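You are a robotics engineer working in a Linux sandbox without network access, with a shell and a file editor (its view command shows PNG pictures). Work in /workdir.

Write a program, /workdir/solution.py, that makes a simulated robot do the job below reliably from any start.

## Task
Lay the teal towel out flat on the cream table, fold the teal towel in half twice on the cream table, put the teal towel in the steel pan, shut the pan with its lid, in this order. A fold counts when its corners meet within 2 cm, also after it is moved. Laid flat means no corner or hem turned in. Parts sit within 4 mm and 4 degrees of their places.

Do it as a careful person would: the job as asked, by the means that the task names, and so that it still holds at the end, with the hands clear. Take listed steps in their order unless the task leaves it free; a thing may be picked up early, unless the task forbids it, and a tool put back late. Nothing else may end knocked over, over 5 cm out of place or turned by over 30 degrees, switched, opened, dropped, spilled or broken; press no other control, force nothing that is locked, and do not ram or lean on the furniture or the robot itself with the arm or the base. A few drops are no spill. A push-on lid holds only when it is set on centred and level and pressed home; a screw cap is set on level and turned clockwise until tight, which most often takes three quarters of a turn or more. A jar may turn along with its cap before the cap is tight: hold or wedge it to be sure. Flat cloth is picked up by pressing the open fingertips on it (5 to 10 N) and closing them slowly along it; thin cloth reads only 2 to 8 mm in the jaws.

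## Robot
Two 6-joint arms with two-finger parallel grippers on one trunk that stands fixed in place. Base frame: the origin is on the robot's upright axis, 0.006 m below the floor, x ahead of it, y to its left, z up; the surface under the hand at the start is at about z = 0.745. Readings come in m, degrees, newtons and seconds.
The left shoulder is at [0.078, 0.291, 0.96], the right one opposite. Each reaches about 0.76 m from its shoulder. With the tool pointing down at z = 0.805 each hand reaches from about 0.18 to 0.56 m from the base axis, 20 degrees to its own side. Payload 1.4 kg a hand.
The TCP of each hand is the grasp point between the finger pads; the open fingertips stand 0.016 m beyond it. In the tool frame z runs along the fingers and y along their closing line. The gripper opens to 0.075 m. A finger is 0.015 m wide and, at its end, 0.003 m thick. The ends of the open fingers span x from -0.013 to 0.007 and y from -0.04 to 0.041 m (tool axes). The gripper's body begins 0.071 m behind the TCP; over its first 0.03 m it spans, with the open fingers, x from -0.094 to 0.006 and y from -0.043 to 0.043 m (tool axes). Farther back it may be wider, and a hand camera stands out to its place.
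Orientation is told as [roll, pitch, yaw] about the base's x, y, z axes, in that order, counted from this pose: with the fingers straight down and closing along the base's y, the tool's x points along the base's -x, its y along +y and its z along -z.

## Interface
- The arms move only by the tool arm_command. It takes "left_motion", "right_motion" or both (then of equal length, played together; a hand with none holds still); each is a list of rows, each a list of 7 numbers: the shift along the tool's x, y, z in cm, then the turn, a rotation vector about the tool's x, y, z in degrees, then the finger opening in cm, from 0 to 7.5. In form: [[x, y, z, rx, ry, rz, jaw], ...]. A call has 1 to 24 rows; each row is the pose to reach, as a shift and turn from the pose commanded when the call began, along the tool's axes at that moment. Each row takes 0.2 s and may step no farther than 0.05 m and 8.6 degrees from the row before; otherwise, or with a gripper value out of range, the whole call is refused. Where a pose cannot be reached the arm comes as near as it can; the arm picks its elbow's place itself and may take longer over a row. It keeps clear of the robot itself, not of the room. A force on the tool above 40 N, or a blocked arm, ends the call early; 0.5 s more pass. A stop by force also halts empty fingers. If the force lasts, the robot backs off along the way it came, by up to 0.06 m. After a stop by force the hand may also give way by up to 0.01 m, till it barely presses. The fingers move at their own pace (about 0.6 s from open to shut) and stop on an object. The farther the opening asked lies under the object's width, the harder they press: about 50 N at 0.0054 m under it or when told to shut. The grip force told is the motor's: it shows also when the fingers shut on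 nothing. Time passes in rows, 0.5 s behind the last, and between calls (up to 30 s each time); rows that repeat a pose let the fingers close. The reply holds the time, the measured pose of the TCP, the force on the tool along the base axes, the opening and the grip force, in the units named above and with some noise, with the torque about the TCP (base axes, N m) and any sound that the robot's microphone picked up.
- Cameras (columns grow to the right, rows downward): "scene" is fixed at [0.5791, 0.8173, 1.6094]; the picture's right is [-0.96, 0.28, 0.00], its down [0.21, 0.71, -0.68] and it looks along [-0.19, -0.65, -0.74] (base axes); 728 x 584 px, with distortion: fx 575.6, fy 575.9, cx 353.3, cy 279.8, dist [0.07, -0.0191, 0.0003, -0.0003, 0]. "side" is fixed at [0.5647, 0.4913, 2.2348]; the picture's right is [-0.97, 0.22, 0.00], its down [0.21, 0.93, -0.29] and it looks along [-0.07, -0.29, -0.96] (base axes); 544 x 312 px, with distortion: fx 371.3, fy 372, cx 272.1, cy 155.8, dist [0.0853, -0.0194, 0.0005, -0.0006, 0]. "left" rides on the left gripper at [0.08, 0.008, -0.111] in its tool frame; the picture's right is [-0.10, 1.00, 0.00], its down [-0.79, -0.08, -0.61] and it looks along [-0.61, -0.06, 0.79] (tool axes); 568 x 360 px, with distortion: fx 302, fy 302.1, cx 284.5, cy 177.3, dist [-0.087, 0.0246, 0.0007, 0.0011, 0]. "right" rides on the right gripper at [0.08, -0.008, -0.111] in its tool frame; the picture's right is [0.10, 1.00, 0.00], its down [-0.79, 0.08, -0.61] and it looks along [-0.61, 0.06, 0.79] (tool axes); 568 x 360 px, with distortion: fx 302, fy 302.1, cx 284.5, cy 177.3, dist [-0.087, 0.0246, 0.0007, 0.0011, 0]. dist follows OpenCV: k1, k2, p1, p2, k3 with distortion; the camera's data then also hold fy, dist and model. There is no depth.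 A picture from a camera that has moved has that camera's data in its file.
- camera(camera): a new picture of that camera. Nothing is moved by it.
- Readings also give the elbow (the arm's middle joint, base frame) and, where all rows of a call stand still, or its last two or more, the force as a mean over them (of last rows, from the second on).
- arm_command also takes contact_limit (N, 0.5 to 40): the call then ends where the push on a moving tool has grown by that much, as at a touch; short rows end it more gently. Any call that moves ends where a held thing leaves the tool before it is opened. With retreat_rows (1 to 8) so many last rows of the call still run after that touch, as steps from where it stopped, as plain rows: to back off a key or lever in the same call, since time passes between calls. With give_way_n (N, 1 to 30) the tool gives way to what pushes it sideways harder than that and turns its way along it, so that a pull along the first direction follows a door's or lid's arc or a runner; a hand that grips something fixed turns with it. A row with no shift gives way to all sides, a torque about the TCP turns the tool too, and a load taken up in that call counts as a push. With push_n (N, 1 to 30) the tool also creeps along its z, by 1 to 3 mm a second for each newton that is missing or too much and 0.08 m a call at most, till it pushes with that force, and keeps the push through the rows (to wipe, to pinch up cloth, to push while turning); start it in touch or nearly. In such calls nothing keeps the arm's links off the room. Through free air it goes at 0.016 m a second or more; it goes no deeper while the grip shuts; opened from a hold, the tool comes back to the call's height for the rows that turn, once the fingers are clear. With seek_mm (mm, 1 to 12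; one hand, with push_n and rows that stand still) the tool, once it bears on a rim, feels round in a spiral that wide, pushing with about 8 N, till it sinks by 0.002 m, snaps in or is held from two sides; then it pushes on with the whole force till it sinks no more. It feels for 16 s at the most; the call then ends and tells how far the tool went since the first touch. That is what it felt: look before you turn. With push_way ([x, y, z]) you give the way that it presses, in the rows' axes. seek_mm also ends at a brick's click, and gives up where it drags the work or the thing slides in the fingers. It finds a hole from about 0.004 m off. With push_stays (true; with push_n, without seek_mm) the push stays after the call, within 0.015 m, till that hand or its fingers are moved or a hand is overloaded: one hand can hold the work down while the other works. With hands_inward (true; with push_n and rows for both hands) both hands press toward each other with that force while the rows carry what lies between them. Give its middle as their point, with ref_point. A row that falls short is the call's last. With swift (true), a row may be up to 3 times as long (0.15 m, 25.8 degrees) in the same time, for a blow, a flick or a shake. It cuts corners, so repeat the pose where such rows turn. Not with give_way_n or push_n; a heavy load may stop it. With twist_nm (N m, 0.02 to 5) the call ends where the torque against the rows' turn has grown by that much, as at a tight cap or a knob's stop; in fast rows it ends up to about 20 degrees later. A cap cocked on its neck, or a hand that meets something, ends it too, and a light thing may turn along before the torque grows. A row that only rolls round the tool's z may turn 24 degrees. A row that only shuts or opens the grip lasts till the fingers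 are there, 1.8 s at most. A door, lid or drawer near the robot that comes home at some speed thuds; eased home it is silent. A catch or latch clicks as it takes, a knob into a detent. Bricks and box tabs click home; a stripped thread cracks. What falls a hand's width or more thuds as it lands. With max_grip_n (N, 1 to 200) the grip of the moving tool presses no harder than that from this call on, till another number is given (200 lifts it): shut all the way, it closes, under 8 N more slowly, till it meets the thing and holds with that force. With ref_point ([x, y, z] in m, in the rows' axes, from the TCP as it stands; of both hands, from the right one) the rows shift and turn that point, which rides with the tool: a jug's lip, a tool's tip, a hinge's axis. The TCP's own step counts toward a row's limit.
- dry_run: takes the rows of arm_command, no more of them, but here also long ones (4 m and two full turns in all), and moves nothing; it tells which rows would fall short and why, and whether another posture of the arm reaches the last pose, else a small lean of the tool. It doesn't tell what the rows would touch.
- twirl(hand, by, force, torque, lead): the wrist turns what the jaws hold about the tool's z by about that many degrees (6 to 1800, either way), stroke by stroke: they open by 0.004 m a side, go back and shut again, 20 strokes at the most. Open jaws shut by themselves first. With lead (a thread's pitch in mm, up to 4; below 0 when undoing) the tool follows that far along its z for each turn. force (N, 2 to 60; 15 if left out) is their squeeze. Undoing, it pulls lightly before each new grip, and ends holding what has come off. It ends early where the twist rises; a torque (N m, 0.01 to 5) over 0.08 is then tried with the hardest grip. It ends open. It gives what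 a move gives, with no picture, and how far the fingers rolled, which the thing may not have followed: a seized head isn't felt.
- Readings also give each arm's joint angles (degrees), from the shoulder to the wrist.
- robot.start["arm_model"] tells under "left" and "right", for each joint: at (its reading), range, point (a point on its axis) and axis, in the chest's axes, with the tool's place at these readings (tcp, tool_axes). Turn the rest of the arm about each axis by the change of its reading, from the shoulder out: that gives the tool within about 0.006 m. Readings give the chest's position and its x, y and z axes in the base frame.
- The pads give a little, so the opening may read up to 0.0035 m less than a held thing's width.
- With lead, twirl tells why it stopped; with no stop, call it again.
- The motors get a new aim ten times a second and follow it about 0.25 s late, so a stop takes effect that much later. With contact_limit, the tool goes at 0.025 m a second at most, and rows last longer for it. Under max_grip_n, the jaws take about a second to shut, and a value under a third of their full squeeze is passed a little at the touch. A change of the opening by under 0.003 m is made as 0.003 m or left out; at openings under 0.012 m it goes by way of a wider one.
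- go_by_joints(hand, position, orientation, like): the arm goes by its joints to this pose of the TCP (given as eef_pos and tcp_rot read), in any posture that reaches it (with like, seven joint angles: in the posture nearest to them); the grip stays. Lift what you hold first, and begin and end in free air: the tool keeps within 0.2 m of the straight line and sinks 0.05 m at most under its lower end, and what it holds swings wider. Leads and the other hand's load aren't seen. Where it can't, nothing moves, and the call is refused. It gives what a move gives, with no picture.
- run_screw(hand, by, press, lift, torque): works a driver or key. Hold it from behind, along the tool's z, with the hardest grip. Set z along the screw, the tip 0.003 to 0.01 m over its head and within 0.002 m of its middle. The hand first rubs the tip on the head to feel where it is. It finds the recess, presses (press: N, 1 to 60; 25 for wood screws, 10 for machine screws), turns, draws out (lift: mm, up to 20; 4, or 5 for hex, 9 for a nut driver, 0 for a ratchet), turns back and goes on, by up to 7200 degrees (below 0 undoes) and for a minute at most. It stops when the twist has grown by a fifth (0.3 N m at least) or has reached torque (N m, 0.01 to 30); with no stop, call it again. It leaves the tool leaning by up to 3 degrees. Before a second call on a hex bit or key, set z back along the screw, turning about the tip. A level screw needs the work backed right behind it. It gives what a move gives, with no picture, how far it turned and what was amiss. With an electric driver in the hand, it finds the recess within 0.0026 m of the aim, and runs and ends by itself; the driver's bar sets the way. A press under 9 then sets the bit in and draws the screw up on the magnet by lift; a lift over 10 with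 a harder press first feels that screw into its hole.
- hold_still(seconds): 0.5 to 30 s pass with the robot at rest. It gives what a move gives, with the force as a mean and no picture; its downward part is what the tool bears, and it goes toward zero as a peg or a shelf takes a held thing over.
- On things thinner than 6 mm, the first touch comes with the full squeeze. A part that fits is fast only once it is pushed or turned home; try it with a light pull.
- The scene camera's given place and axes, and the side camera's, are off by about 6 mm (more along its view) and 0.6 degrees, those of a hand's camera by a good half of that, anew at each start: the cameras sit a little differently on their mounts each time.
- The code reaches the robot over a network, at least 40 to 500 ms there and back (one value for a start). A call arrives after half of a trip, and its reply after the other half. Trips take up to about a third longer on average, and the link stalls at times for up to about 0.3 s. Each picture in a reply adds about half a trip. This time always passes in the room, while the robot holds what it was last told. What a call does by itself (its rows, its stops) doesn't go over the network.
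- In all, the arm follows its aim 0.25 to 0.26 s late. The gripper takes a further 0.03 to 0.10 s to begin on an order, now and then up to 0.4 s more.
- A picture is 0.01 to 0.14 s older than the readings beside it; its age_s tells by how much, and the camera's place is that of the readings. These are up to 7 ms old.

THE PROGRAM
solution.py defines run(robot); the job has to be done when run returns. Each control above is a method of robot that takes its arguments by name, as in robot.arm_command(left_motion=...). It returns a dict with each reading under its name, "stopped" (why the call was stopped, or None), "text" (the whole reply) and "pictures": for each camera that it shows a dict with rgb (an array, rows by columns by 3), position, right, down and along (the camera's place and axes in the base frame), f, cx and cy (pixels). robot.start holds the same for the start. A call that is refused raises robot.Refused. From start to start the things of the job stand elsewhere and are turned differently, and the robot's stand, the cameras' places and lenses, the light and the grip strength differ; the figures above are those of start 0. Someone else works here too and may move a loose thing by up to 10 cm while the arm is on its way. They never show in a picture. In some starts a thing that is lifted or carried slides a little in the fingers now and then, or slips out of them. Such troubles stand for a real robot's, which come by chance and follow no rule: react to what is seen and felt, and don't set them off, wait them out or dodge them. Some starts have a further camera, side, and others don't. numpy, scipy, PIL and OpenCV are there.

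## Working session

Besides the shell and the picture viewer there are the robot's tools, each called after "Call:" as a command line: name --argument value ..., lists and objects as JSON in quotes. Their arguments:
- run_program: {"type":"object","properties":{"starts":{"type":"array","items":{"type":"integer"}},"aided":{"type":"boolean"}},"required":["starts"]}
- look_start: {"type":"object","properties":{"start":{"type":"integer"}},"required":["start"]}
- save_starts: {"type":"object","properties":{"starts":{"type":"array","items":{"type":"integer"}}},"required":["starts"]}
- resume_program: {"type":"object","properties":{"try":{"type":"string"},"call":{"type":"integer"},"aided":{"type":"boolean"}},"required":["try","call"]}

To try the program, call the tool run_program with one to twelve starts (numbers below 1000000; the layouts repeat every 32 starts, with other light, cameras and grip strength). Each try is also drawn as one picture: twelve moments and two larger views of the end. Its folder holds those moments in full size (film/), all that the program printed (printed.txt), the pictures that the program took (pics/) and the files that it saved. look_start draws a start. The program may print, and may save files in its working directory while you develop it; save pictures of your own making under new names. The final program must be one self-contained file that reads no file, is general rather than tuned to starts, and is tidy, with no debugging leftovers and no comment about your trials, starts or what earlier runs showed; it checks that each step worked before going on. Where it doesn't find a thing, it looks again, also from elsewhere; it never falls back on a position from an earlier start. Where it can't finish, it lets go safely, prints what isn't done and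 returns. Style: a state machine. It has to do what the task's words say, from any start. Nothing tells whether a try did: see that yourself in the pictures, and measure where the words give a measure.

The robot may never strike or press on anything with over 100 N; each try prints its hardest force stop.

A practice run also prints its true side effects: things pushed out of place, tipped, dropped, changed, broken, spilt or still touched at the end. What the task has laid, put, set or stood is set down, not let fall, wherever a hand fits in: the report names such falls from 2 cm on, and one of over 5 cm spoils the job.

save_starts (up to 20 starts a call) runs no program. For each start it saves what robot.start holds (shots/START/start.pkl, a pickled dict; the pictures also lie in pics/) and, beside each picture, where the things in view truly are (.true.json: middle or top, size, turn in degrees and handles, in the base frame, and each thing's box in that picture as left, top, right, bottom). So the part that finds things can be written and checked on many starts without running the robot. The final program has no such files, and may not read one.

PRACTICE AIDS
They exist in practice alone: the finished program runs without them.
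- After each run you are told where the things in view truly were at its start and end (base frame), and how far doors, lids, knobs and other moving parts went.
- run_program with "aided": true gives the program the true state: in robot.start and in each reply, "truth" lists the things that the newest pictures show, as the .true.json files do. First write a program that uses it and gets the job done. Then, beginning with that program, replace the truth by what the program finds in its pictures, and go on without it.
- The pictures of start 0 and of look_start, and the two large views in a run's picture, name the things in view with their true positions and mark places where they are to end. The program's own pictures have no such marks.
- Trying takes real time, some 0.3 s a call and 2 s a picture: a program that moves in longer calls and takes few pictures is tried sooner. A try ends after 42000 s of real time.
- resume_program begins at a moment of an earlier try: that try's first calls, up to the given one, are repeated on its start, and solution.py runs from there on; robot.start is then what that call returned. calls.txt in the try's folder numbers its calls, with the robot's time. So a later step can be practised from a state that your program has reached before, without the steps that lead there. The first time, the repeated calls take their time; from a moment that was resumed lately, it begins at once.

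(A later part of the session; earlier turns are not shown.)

```bash
cd /workdir; cat src/80_job.py
```

```text
# ---------------------------------------------------------------- the job

NOTHING_TO_MEASURE = (ValueError, IndexError, cv2.error)  # raised where a picture lacks what is measured in it


class State(Enum):
    CALIBRATE = auto()
    MOVE_PAN = auto()
    CLEAR_SITE = auto()
    INSPECT = auto()
    GRAB = auto()
    TAKE_TAIL = auto()
    HAND_OVER = auto()
    STRETCH = auto()
    TAKE_FLAP = auto()
    TAKE_HEM = auto()
    LAY_OUT = auto()
    SMOOTH = auto()
    FOLD_ONCE = auto()
    UNFOLD = auto()
    FOLD_AGAIN = auto()
    CHECK_FOLD = auto()
    DRAG_NEAR = auto()
    STOW = auto()
    CHECK_PAN = auto()
    FETCH_LID = auto()
    SHUT_PAN = auto()
    CHECK_LID = auto()
    FREE_LID = auto()
    RECOVER = auto()
    GIVE_UP = auto()
    DONE = auto()


class Job:
    """The state machine. Each state is the method of its name, which gives the next state."""

    MOST_VISITS, MOST_LID_VISITS, MOST_SECONDS = 200, 20, 8000
    MOST_OFFSET, MOST_SPREAD = 0.0135, 0.0195  # between corners, after the first and after the second fold
    LEAST_HANG, DIAGONAL_HANG = 0.27, 0.445

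    def __init__(self, robot):
        self.body = Body(robot)
        self.scene = Scene(self.body)
        self.hands = Hands(self.body, self.scene)
        self.bundle = Bundle(self.body, self.scene, self.hands)
        self.pan = Pan(self.body, self.scene, self.hands)
        self.lid = Lid(self.body, self.scene, self.hands)
        self.state = State.CALIBRATE
        self.visits = Counter()
        self.failures = []        # the states that have failed since the last fold, in their order
        self.site = None          # where the towel is worked on
        self.shape = None         # the towel as it was last inspected
        self.folds = 0            # how many folds it should have
        self.holder = None        # the hand that has held it longer
        self.hang = 0.0           # how far it hung from that hand
        self.tails = 0            # how many lowest corners were taken since it was picked up
        self.hems = []            # the long sides by which it has been laid out: 1 the far one, -1 the near one
        self.end = -1             # the end at which the four corners meet: 1 the left one, -1 the right one
        self.laid = None          # the place of the twice folded towel; its x axis points to the side with the hems
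        self.covered = {}         # where each hand saw its lower corners before the others were laid on them
        self.overhang = 0.0       # how far the upper layers stood out over the lowest one on the table
        self.missed = []          # where the towel was last tried to be picked up
        self.smoothed = self.stowed = False

    def run(self):
        while self.state is not State.DONE:
            self.visits[self.state] += 1
            if self.is_hopeless():
                self.state = State.GIVE_UP
            try:
                self.state = getattr(self, self.state.name.lower())()
            except (StepFailed, *NOTHING_TO_MEASURE) as failure:
                self.report(failure)
                self.failures.append(self.state)
                self.state = State.DONE if self.state is State.GIVE_UP else State.RECOVER

    # ---- helpers

    def report(self, news):
        print(f"{self.body.readings['t']:.0f} s, {self.state.name}: {news}")

    def is_hopeless(self):
        return (self.visits[self.state] > self.MOST_VISITS
                or self.visits[State.FETCH_LID] + self.visits[State.FREE_LID] > self.MOST_LID_VISITS
                or self.body.readings["t"] > self.MOST_SECONDS and self.folds < 2)

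    def both(self, *steps, aside=0.0):
        """Ways for both hands from steps of (x on the site, height, span between them), as far as they reach."""
        def places(x, height, span):
            pair = {hand: self.site.to_base([x, aside + SIDE[hand] * span / 2, height]) for hand in HANDS}
            too_far = x > -0.1 and any(length(pair[hand] - SHOULDER[hand]) > 0.71 for hand in HANDS)
            return places(x - 0.01, height, span) if too_far else pair

        return {hand: np.array([places(*step)[hand] for step in steps]) for hand in HANDS}

    def pointing(self, degrees):
        """Yaws that make held corners point outward, by that angle from straight ahead."""
        return {hand: self.site.yaw + SIDE[hand] * degrees * DEG + self.hands.corner_yaw[hand] for hand in HANDS}

    def outline(self, pictures, height, whole=False):
        return Outline(pictures, self.scene.table_z + height, self.site.p, 0.65, whole)

    def side_view(self, hand, stack):
        """The same layers as seen from low down beyond their end, where the lowest one shows; None if they can't be."""
        picture = self.scene.low_view(hand, stack.corner, stack.out)
        with suppress(StepFailed):
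            return picture and Stack(picture, self.scene.table_z + 0.003, stack.corner, stack.out, stack.side)

    def pair(self, hand, corner, out, side, radius=0.05):
        """The outer of two corners that the first fold has brought together, and how far inward of it the other is."""
        above = Stack(self.scene.close_view(hand, corner), self.scene.table_z + 0.008, corner, out, side, radius)
        corner, offset, low = above.corner, np.ptp(above.corners(0.024, CLOTH / 2) @ side), self.side_view(hand, above)
        dbg_pair(above.corner, out, side, offset, low and low.notch())
        if low:
            corner, offset = corner + side * ((low.corner - corner) @ side) / 2, max(offset, low.notch())
        return corner, offset

    def corner_spread(self, shape):
        """How far apart the four corners of the twice folded towel are, as most of three looks from above show."""
        corner, out, stacks = shape.corners[1, self.end], self.end * shape.along, []
        self.laid = level_pose(corner - TOWEL_HALF / 2 @ [shape.across, out], self.scene.table_z, shape.yaw)
        hand, tilt = self.scene.nearer_hand(corner), 0.0 if self.in_pan() else 0.15
        for slant in (tilt * out - 0.12 * shape.across, -0.05 * out, tilt * out + 0.1 * shape.across):
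            stacks.append(Stack(self.scene.close_view(hand, corner, slant),
                                self.scene.table_z + 0.014, corner, out, shape.across))
        gap = np.median([spread(np.vstack([stack.corners(0.045, 0.01), *self.covered.get(hand, [])]))
                         for stack in stacks])
        self.covered, last = {}, stacks[-1]
        dbg("stacks", [mm(spread(stack.corners(0.045, 0.01))) for stack in stacks], [mm(stack.notch()) for stack in stacks], mm(outside(self.scene.places["pan"], OUTER_HALF, last.corner)))
        if not self.in_pan():
            self.overhang = (self.side_view(HANDS[self.end < 0], last) or last).notch()
            dbg_stack(gap, shape, self.end, last.notch(), self.overhang, 0)
            return max(gap, self.overhang)
        # The walls hide the tip of a corner that touches them, and bar the view under a top layer that covers all.
        at_wall = outside(self.scene.places["pan"], OUTER_HALF, last.corner) > -0.013
        dbg_stack(gap, shape, self.end, last.notch(), None, 0)
        return max(gap + (0.004 if at_wall else 0.0007), last.notch(), self.overhang + 0.0085 if gap < 0.0128 else 0.0)

    def corners_meet(self, shape):
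        gap = self.corner_spread(shape)
        self.report(f"the corners lie within {1000 * gap:.0f} mm")
        return gap < self.MOST_SPREAD

    def in_pan(self):
        return outside(self.scene.places["pan"], OUTER_HALF, self.laid.p[:2]) < 0

    def pinch_hem(self, hem):
        """Pinch both corners of a long side."""
        self.hems.append(hem)
        for hand in HANDS:
            out = unit(hem * self.shape.across + SIDE[hand] * self.shape.along)
            self.hands.pinch_tip(hand, self.shape.corners[hem, SIDE[hand]], out)

    def begin_anew(self):
        self.folds, self.hems = 0, []
        return State.INSPECT

    def hanging_length(self, hand):
        """How far the towel hangs down from a hand, as the other hand sees it; the scene camera adds depth."""
        body, tip, other = self.body, self.body.tip(hand), OTHER[hand]
        body.travel({other: np.r_[bearing(tip - SHOULDER[other]), WATCHING]}, JAW_OPEN)
        body.wait(1.0)
        pictures, grid = [body.look(name) for name in ("scene", other)], plan_grid(tip, 0, 0.12, 0.008)
        depth = (grid - tip[:2]) @ unit((tip - pictures[1].camera.p)[:2])
        for drop in np.arange(0.52, 0.15, -0.005):
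            afar, close = (sample(p.towel, p.project(at_height(grid, tip[2] - drop))) > 0 for p in pictures)
            if np.sum(close & (afar & (depth < 0.06) | (np.abs(depth + 0.03) < 0.01))) >= 4:
                dbg("hang", mm(drop), mm(tip - true_corners()[true_corners()[:, 2].argmin()]))
                return max(drop, self.LEAST_HANG)
        return self.LEAST_HANG

    # ---- states: getting ready

    def calibrate(self):
        for hand in HANDS:
            self.body.draw_in(hand)
        self.scene.calibrate()
        return State.MOVE_PAN if self.pan.wants_pull() else State.CLEAR_SITE

    def move_pan(self):
        """Draw the pan from under the robot's deck, or in from the limit of the arm's reach."""
        self.scene.find("pan")
        if self.pan.wants_pull():
            self.pan.pull()
            return State.MOVE_PAN
        return State.FETCH_LID if self.stowed else State.CLEAR_SITE

    def clear_site(self):
        """Choose where to work, and move the lid aside if it is in the way."""
        scene = self.scene
        picture = scene.overview((scene.places["lid"].p + scene.places["pan"].p) / 2)
        self.site = choose_site(scene.table, scene.places["pan"])
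        move = self.lid.plan_parking(self.site, self.outline(scene.showing_towel([picture]), 0.025, whole=True))
        if move is None:
            return State.INSPECT
        self.lid.shift(move)
        return State.CLEAR_SITE

    def inspect(self):
        """See how the towel lies, and decide from that what comes next."""
        scene, site = self.scene, self.site
        pictures = [scene.overview(site.p)]
        if self.folds < 2:
            views = [scene.view(hand, site.to_base([-0.03, SIDE[hand] * 0.14, 0]), 0.4) for hand in HANDS]
            pictures += [line_up(view, pictures[0], site.p + UP * CLOTH * (0.6 + self.folds)) for view in views]
        else:
            pictures += [scene.view("right", self.laid.p, 0.4)]
        pictures = scene.showing_towel(pictures)

        def shape_seen(beside=None):
            return Shape(scene.survey(pictures, CLOTH / 2 * 2 ** self.folds, site.p, beside), site.yaw)

        laid_down = self.folds or self.hems
        self.shape = shape = shape_seen(scene.places["pan"] if laid_down else None)
        dbg_shape(shape)
        self.folds = next((folds for folds in range(self.folds, 0, -1) if shape.is_neat(folds)), 0)
        if self.folds == 2:
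            return State.CHECK_FOLD
        if self.folds == 1:
            return State.UNFOLD if self.failures.count(State.FOLD_AGAIN) > 1 else State.FOLD_AGAIN
        if length(choose_site(scene.table, scene.places["pan"]).p - site.p) > 0.025:
            return State.CLEAR_SITE
        if abs(shape.yaw - site.yaw) < 20 * DEG:
            if not self.smoothed and shape.outline.area > 0.112 and min(shape.widths) < 0.285:
                return State.SMOOTH
            if shape.is_neat(0):
                return State.FOLD_ONCE
        if abs(shape.yaw - site.yaw) < 45 * DEG and shape.open_hem(self.hems):
            return State.TAKE_HEM
        self.shape = shape_seen() if laid_down else shape
        return State.GRAB

    # ---- states: spreading the towel

    def grab(self):
        """Pinch the heap where it sticks out and a hand gets at it easily; failing that, anywhere."""
        outline, hands = self.shape.outline, self.hands
        tips = [outline.tip(heading(angle)) for angle in np.arange(0, 360, 30) * DEG]
        inner = [(spot, None) for spot in outline.cells[::len(outline.cells) // 40 + 1]
                 if outline.angle_at(spot, 0.025) > 6]

        def cost(option):
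            hand, (spot, out) = option
            crowding = max(0.0, 0.06 - abs(outside(self.scene.places["pan"], OUTER_HALF, spot)))
            overhang = max(0.0, outside(self.scene.table, TABLE_HALF, spot) + 0.02)
            return (0.1 * outline.angle_at(spot) + (out is None) + abs(length(spot - SHOULDER[hand][:2]) - 0.36)
                    + 5 * (crowding + overhang + max(0.0, 0.26 - spot[0]))
                    + 0.6 * sum(length(spot - tried) < 0.05 for tried in self.missed))

        for hand, (spot, out) in sorted(itertools.product(HANDS, tips + inner), key=cost):
            if hands.gets_at(hand, spot if out is None else spot - 0.04 * out):
                self.missed.append(spot)
                self.body.travel({OTHER[hand]: rest_posture(OTHER[hand], 10 * DEG)})
                if out is None:
                    hands.pinch_spot(hand, spot)
                else:
                    hands.pinch_tip(hand, spot, out)
                self.holder, self.tails, self.missed, self.hems = hand, 0, [], []
                return State.TAKE_TAIL
        raise StepFailed("the towel is out of reach")

    def take_tail(self):
        """Let the towel hang, trail its lowest corner out on the table, and pinch that with the other hand."""
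        body, hands, site, hand, other = self.body, self.hands, self.site, self.holder, OTHER[self.holder]
        homeward = np.clip(-SIDE[hand] * site.p[1] - 0.03, 0, 0.12)
        start, end = site.to_base([[-0.04, SIDE[hand] * (y + homeward), 0] for y in (-0.17, 0.2)])[:, :2]
        start = self.scene.handy_spot(start, {hand: 0.6, other: 0.46})
        for _ in range(3):
            end = self.scene.handy_spot(start + 0.37 * unit(end - start), {hand: 0.58}, clear_of=())
        way = unit(end - start)
        hands.carry({hand: [body.tip(hand) + UP * 0.05]
                     + [at_height(start + 0.13 * way, site.p[2] + z) for z in (0.36, 0.57)]},
                    0.5, self.pointing(135))
        self.hang = self.hanging_length(hand)
        body.travel({other: rest_posture(other, 15 * DEG)})
        travel = np.linspace(0, length(end - start), 4)
        heights = np.sqrt(np.maximum((self.hang + np.array([0.04, -0.03, -0.035, -0.035])) ** 2 - travel ** 2,
                                     0.12 ** 2))
        path = np.column_stack([start + travel[:, None] * way, site.p[2] + heights])
        hands.carry({hand: np.vstack([path, at_height(end, site.p[2] + min(heights[-1], 0.19))])}, 0.6)

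        def tail():
            return self.outline([self.scene.view(other, start + 0.08 * way, 0.33)], CLOTH, whole=True).tip(-way)

        self.tails += 1
        if self.hang > self.DIAGONAL_HANG or self.tails > 1:
            tip, out = tail()
            if length(tip - end) > 0.27 and hands.gets_at(other, tip - 0.05 * out):
                hands.pinch_lone_tip(other, tip, out)
< truncated lines 293-353 >
...loat))
        self.hands.let_go({hand: site.axes @ [0, SIDE[hand] * 0.03, 0.1]})
        self.hands.pinch_tip(hand, tips[hand], outs[hand])
        self.hems = [-1]
        return State.LAY_OUT

    def take_hem(self):
        self.pinch_hem(self.shape.open_hem(self.hems))
        return State.LAY_OUT

    def lay_out(self):
        """Let the towel hang from a long side, draw it out over the table, and smooth the held corners."""
        hands, hem = self.hands, self.hems[-1]
        hands.carry(self.both((0, 0.2, 0.31), (0.03 - 0.14 * hem, 0.34, 0.33)), 0.6, self.pointing(90 - 45 * hem))
        span = hands.tighten(0.47)
        dbg("span", span)
        if not 0.315 < span < 0.435:
            raise StepFailed("the hands don't hold a long side")
        steps = ((-0.21, 0.3), (-0.2, 0.26), (-0.12, 0.23), (-0.02, 0.185), (0.075, 0.1), (0.15, 0.02))
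        hands.carry(self.both(*[(0.035 + x * hem, height, span) for x, height in steps]), 0.5)
        hands.put_down({hand: (self.site.axes @ [hem * 0.03, SIDE[hand] * 0.025, 0])[:2] for hand in HANDS})
        self.smoothed = False
        return State.INSPECT

    def smooth(self):
        """Draw the corners of one long side outward, which takes the last ridges out."""
        shape, self.smoothed = self.shape, True
        spots = {side: {hand: shape.corners[side, SIDE[hand]] - 0.022 * (side * shape.across + SIDE[hand] * shape.along)
                        for hand in HANDS}
                 for side in (1, -1)}
        lies_near = self.site.from_base(at_height(shape.centre, 0))[0] < 0.01
        side = 1 if lies_near and all(itertools.starmap(self.hands.gets_at, spots[1].items())) else -1
        self.hands.smooth(spots[side],
                          {hand: 0.035 * side * shape.across + 0.012 * SIDE[hand] * shape.along for hand in HANDS})
        return State.INSPECT

    # ---- states: folding

    def fold_once(self):
        """Lift the towel by the middles of its short sides, so that it hangs doubled, and draw it down on the table."""
        body, hands, site, corners = self.body, self.hands, self.site, self.shape.corners
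        for hand in HANDS:
            hands.pinch_middle(hand, corners[-1, SIDE[hand]], corners[1, SIDE[hand]])
        span = length(body.tip("left") - body.tip("right"))
        room = {name: outside(place, OUTER_HALF, border(site.p, site.yaw, TOWEL_HALF)).min()
                for name, place in self.scene.places.items()}
        aside = (-max(0.0, min(0.065 - room["lid"], room["pan"] - 0.012))
                 if site.p[1] > -0.05 else max(0.0, room["lid"] - 0.01))
        hands.carry(self.both((0.02, 0.12, span), (0.07, 0.2, span), aside=aside), 0.5,
                    {hand: body.yaw(hand) + site.yaw - self.shape.yaw for hand in HANDS})
        span = hands.tighten(0.46)
        # While the hems land, the fingers point ahead; else the upper layer, inside the bend, comes out longer.
        steps = np.array([(0.14, 0.17, 80), (0.13, 0.14, 80), (0.06, 0.112, 80),
                          (0.01, 0.075, 65), (-0.04, 0.035, 45), (-0.09, 0.02, 28)])
        nearer = np.clip(site.p[0] - 0.415, 0, 0.05)
        hands.carry(self.both(*[(x - nearer, height, span) for x, height, _ in steps], aside=aside), 0.4,
                    tipping=np.outer(steps[:, 2] * DEG, -site.axes[:, 1]))
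        aways = {hand: [(body.aimed_pose(hand).shifted(site.axes @ [x, SIDE[hand] * 0.005, z]), 0.04)
                        for x, z in ((-0.008, 0.02), (-0.008, 0.05), (0.02, 0.12))] for hand in HANDS}
        body.move({hand: [(None, 0.025), (None, 0.04)] + aways[hand] for hand in HANDS}, 0.4)
        self.folds, self.failures, self.hems = 1, [], []
        return State.INSPECT

    def unfold(self):
        """Pinch the corners of the upper layer alone, to lay the doubled towel out again."""
        self.folds, self.hems = 0, []
        self.pinch_hem(1)
        if max(map(self.body.opening, HANDS)) > Hands.THICK:
            raise StepFailed("the lower layer came along")
        return State.LAY_OUT

    def plan_second_fold(self):
        """The grip, how far it drags the towel so that the hands can work at the other end, and its tilt there."""
        hands, corners, options = self.hands, self.shape.corners, []
        stower = self.bundle.stower()
        for hand, lean in itertools.product(HANDS, (0, 6, -6, 12, 20)):
            grip = EndGrip(hand, int(SIDE[hand]), lean * DEG)
            out = unit(corners[1, grip.end] - corners[1, -grip.end])
            inward = grip.end * leftward(out)
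            if hands.can_take(grip, corners[1, grip.end] + inward * grip.FROM_CORNER, out):
                for drag in np.arange(0.03, 0.36, 0.01):
                    corner = corners[1, -grip.end] + out * drag
                    crease = corner + out * TOWEL_HALF[1] + np.outer(np.linspace(0, TOWEL_HALF[0], 8), inward)
                    room = min(outside(place, OUTER_HALF, crease).min() for place in self.scene.places.values())
                    cost = 1.5 * abs(lean) + 600 * max(0.0, 0.012 - room) + 10 * drag
                    options += [(cost + (tilt + 40) ** 2 / 35 + 12 * (taker != stower),
                                 grip, out, inward, corner, tilt, taker)
                                for tilt in range(-40, -9, 5) for taker in (stower, hand)]
        for _, grip, out, inward, corner, tilt, taker in sorted(options, key=lambda option: option[0]):
            place = level_pose(corner + TOWEL_HALF / 2 @ [inward, out] + 0.015 * unit(corner - SHOULDER[taker][:2]),
                               self.scene.table_z, bearing(-inward))
            if (hands.can_lay(grip, corner + inward * grip.FROM_CORNER - 0.005 * out, 0.024, bearing(out), tilt)
                    and any(self.bundle.grips(taker, -grip.end, place))):
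                return grip, out, corner, tilt
        raise StepFailed("the towel lies out of reach for the second fold")

    def fold_again(self):
        """Lay one end of the doubled towel on the other."""
        body, scene, hands, corners = self.body, self.scene, self.hands, self.shape.corners
        grip, out, target, tilt = self.plan_second_fold()
        hand, other, inward, angle = grip.hand, OTHER[grip.hand], grip.end * leftward(out), bearing(out)
        corner, upper_offset = self.pair(hand, corners[1, grip.end], out, -inward)
        if upper_offset > self.MOST_OFFSET:
            return State.UNFOLD
        hands.take_end(grip, corner, out)
        dbg_held(hand, out)
        start, top = body.tip(hand)[:2], target + inward * grip.FROM_CORNER + out * 0.3
        hands.carry_end(grip, [(start, 0.025, angle, grip.TILT), (start + out * 0.04, 0.02, angle, grip.TILT),
                               (0.7 * start + 0.3 * top + out * 0.03, 0.11, angle, 20), (top, 0.21, angle, 0)], 0.5)
        target, lower_offset = self.pair(other, target, -out, -inward, 0.11)
        body.travel({other: rest_posture(other, 10 * DEG)})

        def descent(*steps):
            goal = grip.letting_go(target + inward * (lower_offset - upper_offset) / 2, out, body.opening(hand))
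            return [(goal + out * way, height, angle, share * tilt) for way, height, share in steps]

        hands.carry_end(grip, [(top, 0.21, angle, 0), *descent((0.128, 0.14, 0.6), (0.055, 0.075, 1))], 0.4)
        # The last of the way goes by this hand's own camera, which errs as its fingers do.
        before = target
        with suppress(StepFailed):
            outline = self.outline([scene.without_walls(body.look(hand))], 1.6 * CLOTH)
            seen = outline.corner(-out - inward, target, 0.035)
            target = seen if length(seen - target) < 0.018 else target
        dbg("fold2", hand, round(grip.lean / DEG), tilt, mm(target), "shift", mm([(target - before) @ -out, (target - before) @ -inward]), "open", body.opening(hand))
        hands.carry_end(grip, descent((0.048, 0.07, 1), (0.013, 0.04, 1), (0, 0.024, 1)), 0.4)
        dbg_held(hand, out)
        both_layers = body.opening(hand) > 0.0031
        hands.release(hand, -out, ((0, 0.01), (0, 0.01), (0.02, 0.014), (0.025, 0.08)), 0.03)
        if not both_layers:
            return self.begin_anew()
        self.folds, self.failures, self.end = 2, [], -grip.end
        self.covered = {name: [seen, seen + inward * lower_offset] for name, seen in ((other, before), (hand, target))}
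        self.laid = level_pose(target + TOWEL_HALF / 2 @ [inward, out], scene.table_z, bearing(-inward))
        return State.INSPECT

    def check_fold(self):
        return State.STOW if self.corners_meet(self.shape) else self.begin_anew()

    # ---- states: the pan

    def drag_near(self):
        """Draw the folded towel to where the hand that can reach the pan gets at it."""
        grip, goal = self.bundle.plan_drag(self.end, self.laid)
        dbg("drag", grip, mm(goal.p - self.laid.p), round(goal.yaw / DEG))
        self.bundle.drag(grip, self.laid, goal)
        self.laid = goal
        return State.INSPECT

    def stow(self):
        """Carry the folded towel by its open corner, and lay it down along the pan."""
        bundle = self.bundle
        self.scene.find("pan")
        plan = bundle.plan(bundle.grips(bundle.stower(), self.end, self.laid))
        if plan is None:
            return State.DRAG_NEAR
        grip, goal, poses = plan
        dbg("stow", grip, mm(goal.p), round(goal.yaw / DEG), round(bundle.landing(grip, goal)[0]))
        place = bundle.take(grip, self.laid)
        if self.body.opening(grip.hand) < bundle.FULL:
            bundle.let_go(grip)
            raise StepFailed("the fingers didn't get hold of all layers")
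        self.folds = 0
        bundle.lift(grip, place, poses[0])
        if self.scene.has_moved("pan"):
            plan = bundle.plan([grip])
            if plan is None:
                raise StepFailed("the pan has been moved")
            _, goal, poses = plan
        bundle.lay(grip, poses)
        dbg_end("off", grip, goal)
        self.laid, self.folds = goal, 2
        return State.CHECK_PAN

    def check_pan(self):
        """All of the towel has to lie inside the pan, still folded."""
        scene = self.scene
        pan = scene.find("pan")
        pictures = [scene.without_walls(scene.view("right", pan.p + self.laid.axes[:, 0] * x, 0.42))
                    for x in (-0.05, 0.06)]
        shape = Shape(self.outline(pictures, 2 * CLOTH), self.laid.yaw)
        dbg_shape(shape)
        dbg("inpan", mm(self.laid.from_base(at_height(shape.centre, 0))[:2] * [1, self.end]), round(wrap(shape.yaw - self.laid.yaw) / DEG) * self.end, len(shape.outline.cut_off))
        if not shape.is_neat(2) or shape.size[1] > 0.243:  # a layer that has slipped sticks out a little
            self.report("the towel has come unfolded")
            self.bundle.squeeze = 24
        elif outside(pan, OUTER_HALF, shape.outline.cells).max() < 0 and self.corners_meet(shape):
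            self.stowed = True
            return State.FETCH_LID
        return self.begin_anew()

    def fetch_lid(self):
        """Bring the lid to where one hand can take it to the pan with ease."""
        if self.pan.wants_pull():
            return State.MOVE_PAN
        if self.pan.is_under_deck():
            return State.GIVE_UP
        self.scene.find("lid")
        direct = self.lid.plan_to_pan()
        relay = None if direct and direct.cost < 0.8 else self.lid.plan_relay(direct)
        if relay:
            self.lid.shift(relay)
            return State.FETCH_LID
        if direct is None:
            raise StepFailed("the lid is out of reach")
        return State.SHUT_PAN

    def shut_pan(self):
        self.body.travel({"left": rest_posture("left", 30 * DEG)})
        self.scene.find("pan")
        move = self.lid.plan_to_pan()
        if move is None:
            return State.FETCH_LID
        self.lid.shut(move)
        return State.CHECK_LID

    def check_lid(self):
        """The lid was felt to sink home; see that it has stayed there, and take the hands clear."""
        knob = self.lid.knob_over_pan()
        dbg_final()
        if knob is not None and length((knob - self.scene.places["pan"].p)[:2]) > 0.06:
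            return State.FREE_LID
        for hand in HANDS:
            self.body.draw_in(hand)
        return State.DONE

    def free_lid(self):
        """If the lid has come to lie on the pan without being seated, take it back to the table."""
        knob = None if self.lid.lies_on_table() else self.lid.knob_over_pan()
        if knob is not None:
            pan = self.scene.places["pan"].p[:2]
            x, y = pan + 0.39 * unit([0.4, 0.1] - pan)
            self.lid.take_off(knob, (max(x, 0.38), y))
        return State.FETCH_LID

    # ---- states: when something went wrong

    def recover(self):
        """Put down what is held, draw the arms in, and go on from what has been done so far."""
        self.free_hands()
        if self.scene.table is None:
            return State.CALIBRATE
        if self.stowed:
            return State.FREE_LID
        failed = self.failures[-1]
        if self.failures.count(failed) % 3 == 0:
            self.begin_anew()
        if self.folds == 0:
            return State.CLEAR_SITE
        return State.CHECK_PAN if self.folds == 2 and self.in_pan() else State.INSPECT

    def give_up(self):
        steps = ("lay the towel out flat and fold it", "fold it again", "put it in the pan", "shut the pan")
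        print("Not done: " + "; ".join(steps[self.folds + self.stowed:]))
        self.free_hands()
        return State.DONE

    def free_hands(self):
        """First the empty hands, so that they are out of the way of the others."""
        body = self.body
        holding = [hand for hand in HANDS if body.holds(hand) and self.failures[-1:] != [State.MOVE_PAN]]
        self.withdraw([hand for hand in HANDS if hand not in holding])
        with suppress(StepFailed):
            if holding and body.opening(holding[0]) > Lid.KNOB_WIDTHS[0]:
                self.lid.put_back(holding[0])
            elif holding:
                self.put_back(holding)
        self.withdraw(holding)

    def raised(self, hand, height):
        """The place of the fingertips, if they rise to at least that height."""
        tip = self.body.tip(hand)
        return at_height(tip, max(tip[2], self.scene.table_z + height))

    def withdraw(self, hands):
        for hand in hands:
            with suppress(StepFailed):
                self.hands.let_go({hand: self.raised(hand, 0.16) - self.body.tip(hand)})
        for hand in hands:
            self.body.draw_in(hand)

    def put_back(self, holding):
        """Lay the towel down on the site."""
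        ways = self.both(*(((0, 0.45, -0.2), (0, 0.03, 0.26)) if len(holding) == 1 else
                           ((-0.02, 0.3, 0.24), (0.02, 0.03, 0.24))))
        self.hands.carry({hand: np.vstack([self.raised(hand, 0.1), ways[hand]]) for hand in holding}, 0.5)


def run(robot):
    Job(robot).run()
```

```bash
cd /workdir; sed -n 290,358p src/80_job.py; cat src/32_table.py; ls runs | tail -5; ls runs/124* 
```

```text
            tip, out = tail()
            if length(tip - end) > 0.27 and hands.gets_at(other, tip - 0.05 * out):
                hands.pinch_lone_tip(other, tip, out)
                return State.STRETCH
        hands.carry({hand: [at_height(end + 0.02 * way, site.p[2] + 0.035)]})
        hands.let_go({hand: UP * 0.12})
        body.travel({hand: rest_posture(hand, 15 * DEG)}, JAW_OPEN)
        tip, out = tail()
        self.holder = other if hands.gets_at(other, tip - 0.07 * out) else hand
        if self.holder == hand:
            body.travel({other: rest_posture(other, 15 * DEG)})
        hands.pinch_lone_tip(self.holder, tip, out)
        return State.TAKE_TAIL

    def hand_over(self):
        """Go on with the corner just taken, and give up the older grip."""
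        old, new = self.holder, OTHER[self.holder]
        side = SIDE[old]
        self.hands.carry({new: self.site.to_base([[-0.04, -side * 0.05, 0.36]]),
                          old: self.site.to_base([[-0.04, side * 0.15, 0.36 - 0.4 * self.hang]])},
                         yaws=self.pointing(135))
        self.hands.let_go({old: self.site.axes @ [0, side * 0.09, 0.03]})
        self.body.travel({old: rest_posture(old, 10 * DEG)}, JAW_OPEN)
        self.holder = new
        return State.TAKE_TAIL

    def stretch(self):
        """Pull the towel taut between the hands: the span tells whether they hold opposite corners."""
        self.hands.carry(self.both((-0.06, 0.28, 0.3), (-0.11, 0.3, 0.36)), yaws=self.pointing(110))
        span = self.hands.tighten(0.55)
        dbg("span", span)
        if span > 0.45:
            return State.TAKE_FLAP
        if self.tails < 5:
            return State.HAND_OVER
        raise StepFailed("the hands don't get hold of opposite corners")

    def take_flap(self):
        """Lay the towel down along its diagonal, and move one hand to the corner of the half that lies on top."""
        body, site = self.body, self.site
        span = length(body.tip("left") - body.tip("right"))
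        farther = OTHER[self.scene.nearer_hand(site.p)]
        usual = site.to_base([-0.045, SIDE[farther] * 0.097, 0])
        ahead, aside, _ = at_height(self.scene.handy_spot(usual, {farther: 0.48}) - usual[:2], 0) @ site.axes
        self.hands.carry(self.both((-0.13 + ahead / 2, 0.25, span), (-0.03 + ahead, 0.18, span),
                                   (0.14 + ahead, 0.04, span), aside=aside))
        pictures = [body.look(name) for name in HANDS + ("scene",)]
        outline, ends = self.outline(pictures, CLOTH), {hand: body.tip(hand)[:2] for hand in HANDS}
        along = unit(ends["left"] - ends["right"])
        outs = {hand: unit(leftward(along) + SIDE[hand] * 0.25 * along) for hand in HANDS}
        tips = {hand: sum(ends.values()) / 2 + 0.185 * leftward(along) + SIDE[hand] * 0.097 * along for hand in HANDS}
        for hand in HANDS:
            with suppress(StepFailed):
                corner = outline.corner(outs[hand], tips[hand], 0.08)
                if np.all(length(outline.cut_off - corner) > 0.012):
                    tips[hand] = corner

        def contrast(hand):
            way = unit(ends[OTHER[hand]] - SIDE[hand] * 0.03 * along - tips[hand])
            return sum(hem_contrast(p, site.p[2] + 1.5 * CLOTH, tips[hand] + 0.14 * way, tips[hand] + 0.24 * way)
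                       for p in pictures)

        hand = max(HANDS, key=contrast)
        dbg("contrast", np.array([contrast(h) for h in HANDS], float))
        self.hands.let_go({hand: site.axes @ [0, SIDE[hand] * 0.03, 0.1]})
        self.hands.pinch_tip(hand, tips[hand], outs[hand])
        self.hems = [-1]
        return State.LAY_OUT



# ---------------------------------------------------------------- finding the table and a place to work

TOWEL_HALF = np.array([0.15, 0.225])


def table_votes(picture, points, places):
    """For each point: 1 if the picture shows the table's colour there, -1 if another, 0 if it can't tell."""
    covered = cv2.dilate(picture.hidden | picture.towel, disc(4))
    pixels = picture.project(points)
    for name, place in places.items():
        corners = place.to_base(np.vstack([box_corners(box) for box in SOLIDS[name]]))
        if picture.camera.from_base(corners)[:, 2].min() > 0.05:
            cv2.fillConvexPoly(covered, cv2.convexHull(picture.project(corners).astype(np.int32)), 1)
    seen = sample(covered, pixels, 1.0) == 0
    beside = seen & (np.min([outside(place, OUTER_HALF, points) for place in places.values()], axis=0) < 0.06)
    if beside.sum() < 20:
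        return np.zeros(seen.shape)
    colour = np.log(sample(picture.smooth, pixels) + 4)
    colour -= np.percentile(colour[beside], 70, axis=0)
    return seen * np.where((colour.mean(axis=-1) > -0.7) & (np.ptp(colour, axis=-1) < 0.12), 1.0, -1.0)


def find_table(pictures, places):
    """The rectangle that covers most of the table's colour; far off, where a wall may look alike, it counts little."""
    z = places["lid"].p[2]
    grid = plan_grid((0.4, 0), 0, 1.0, 0.0125)
    votes = np.clip(sum(table_votes(picture, at_height(grid, z), places) for picture in pictures), -2, 2)
    votes[(votes < 0) & np.all(np.abs(grid) < DECK[1, :2] + 0.03, axis=-1)] = 0
    middle = (places["lid"].p + places["pan"].p) / 2
    behind = (grid - middle[:2]) @ leftward(unit(places["pan"].p - middle)) > 0.1
    cells, weights = grid[votes != 0], (votes * np.where(behind & (votes > 0), 0.02, 1))[votes != 0]
    cell, best = 0.005, (-np.inf, None)
    for angle in bearing(places["lid"].p - middle) + np.arange(-140, -40) * DEG:
        frame = level_pose(middle, z, angle)
        counts, steps, _ = np.histogram2d(*frame.from_base(at_height(cells, z))[:, :2].T,
                                          np.arange(-1.2, 1.2, cell), weights=weights)
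        _, top, _, (column,
                    row) = cv2.minMaxLoc(cv2.blur(counts, (2 * TABLE_HALF[::-1] / cell).round().astype(int).tolist()))
        if top > best[0]:
            best = (top, level_pose(frame.to_base([steps[row], steps[column], 0]), z, angle))
    return best[1]


def choose_site(table, pan):
    """Where to spread the towel (x across it, y along it): in easy reach, clear of the pan, with room for the lid."""
    centres = plan_grid((0.45, 0.05), 0, 0.38, 0.01)[:, 31:49].reshape(-1, 2)
    best = (np.inf, None)
    for yaw in np.arange(-40, 41, 5) * DEG:
        rim = centres[:, None] + np.vstack([border((0, 0), yaw, TOWEL_HALF), border((0, 0), yaw, TOWEL_HALF / 2)[::4]])
        to_pan, to_edge = outside(pan, OUTER_HALF, rim).min(axis=1), -outside(table, TABLE_HALF, rim).max(axis=1)
        to_lid = TABLE_HALF[1] - 2 * OUTER_HALF[0] - table.from_base(at_height(rim, 0))[..., 1].max(axis=1)
        nearest = rim[..., 0].min(axis=1)
        lacks = [(14, 0.03 - to_pan), (1, 0.06 - to_pan), (14, 0.015 - to_edge), (2, 0.04 - to_edge),
                 (4, 0.03 - to_lid), (0.7, 0.08 - to_lid), (3, 0.265 - nearest), (10, 0.2 - nearest),
                 (0.3, centres[:, 0] - 0.42), (0.3, np.abs(centres[:, 1] - 0.02))]
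        for hand in HANDS:
            to_hem = length(centres + SIDE[hand] * TOWEL_HALF[1] * leftward(heading(yaw)) - SHOULDER[hand][:2])
            lacks += [(2, to_hem - 0.43), (6, to_hem - 0.5)]
        cost = sum(weight * np.maximum(lack, 0) for weight, lack in lacks) + 0.2 * abs(yaw)
        if cost.min() < best[0]:
            best = (cost.min(), level_pose(centres[cost.argmin()], table.p[2], yaw))
    return best[1]
124_start2007
124_start2008
124_start2009
124_start2010
124_start2011
runs/124_start2000:
calls.txt
film
film.png
pics
printed.txt
solution.py

runs/124_start2001:
calls.txt
film
film.png
pics
printed.txt
solution.py

runs/124_start2002:
calls.txt
film
film.png
pics
printed.txt
solution.py

runs/124_start2003:
calls.txt
film
film.png
pics
printed.txt
solution.py

runs/124_start2004:
calls.txt
film
film.png
pics
printed.txt
solution.py

runs/124_start2005:
calls.txt
film
film.png
pics
printed.txt
solution.py

runs/124_start2006:
calls.txt
film
film.png
pics
printed.txt
solution.py

runs/124_start2007:
calls.txt
film
film.png
pics
printed.txt
solution.py

runs/124_start2008:
calls.txt
film
film.png
pics
printed.txt
solution.py

runs/124_start2009:
calls.txt
film
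film.png
pics
printed.txt
solution.py

runs/124_start2010:
calls.txt
film
film.png
pics
printed.txt
solution.py

runs/124_start2011:
calls.txt
film
film.png
pics
printed.txt
solution.py
```

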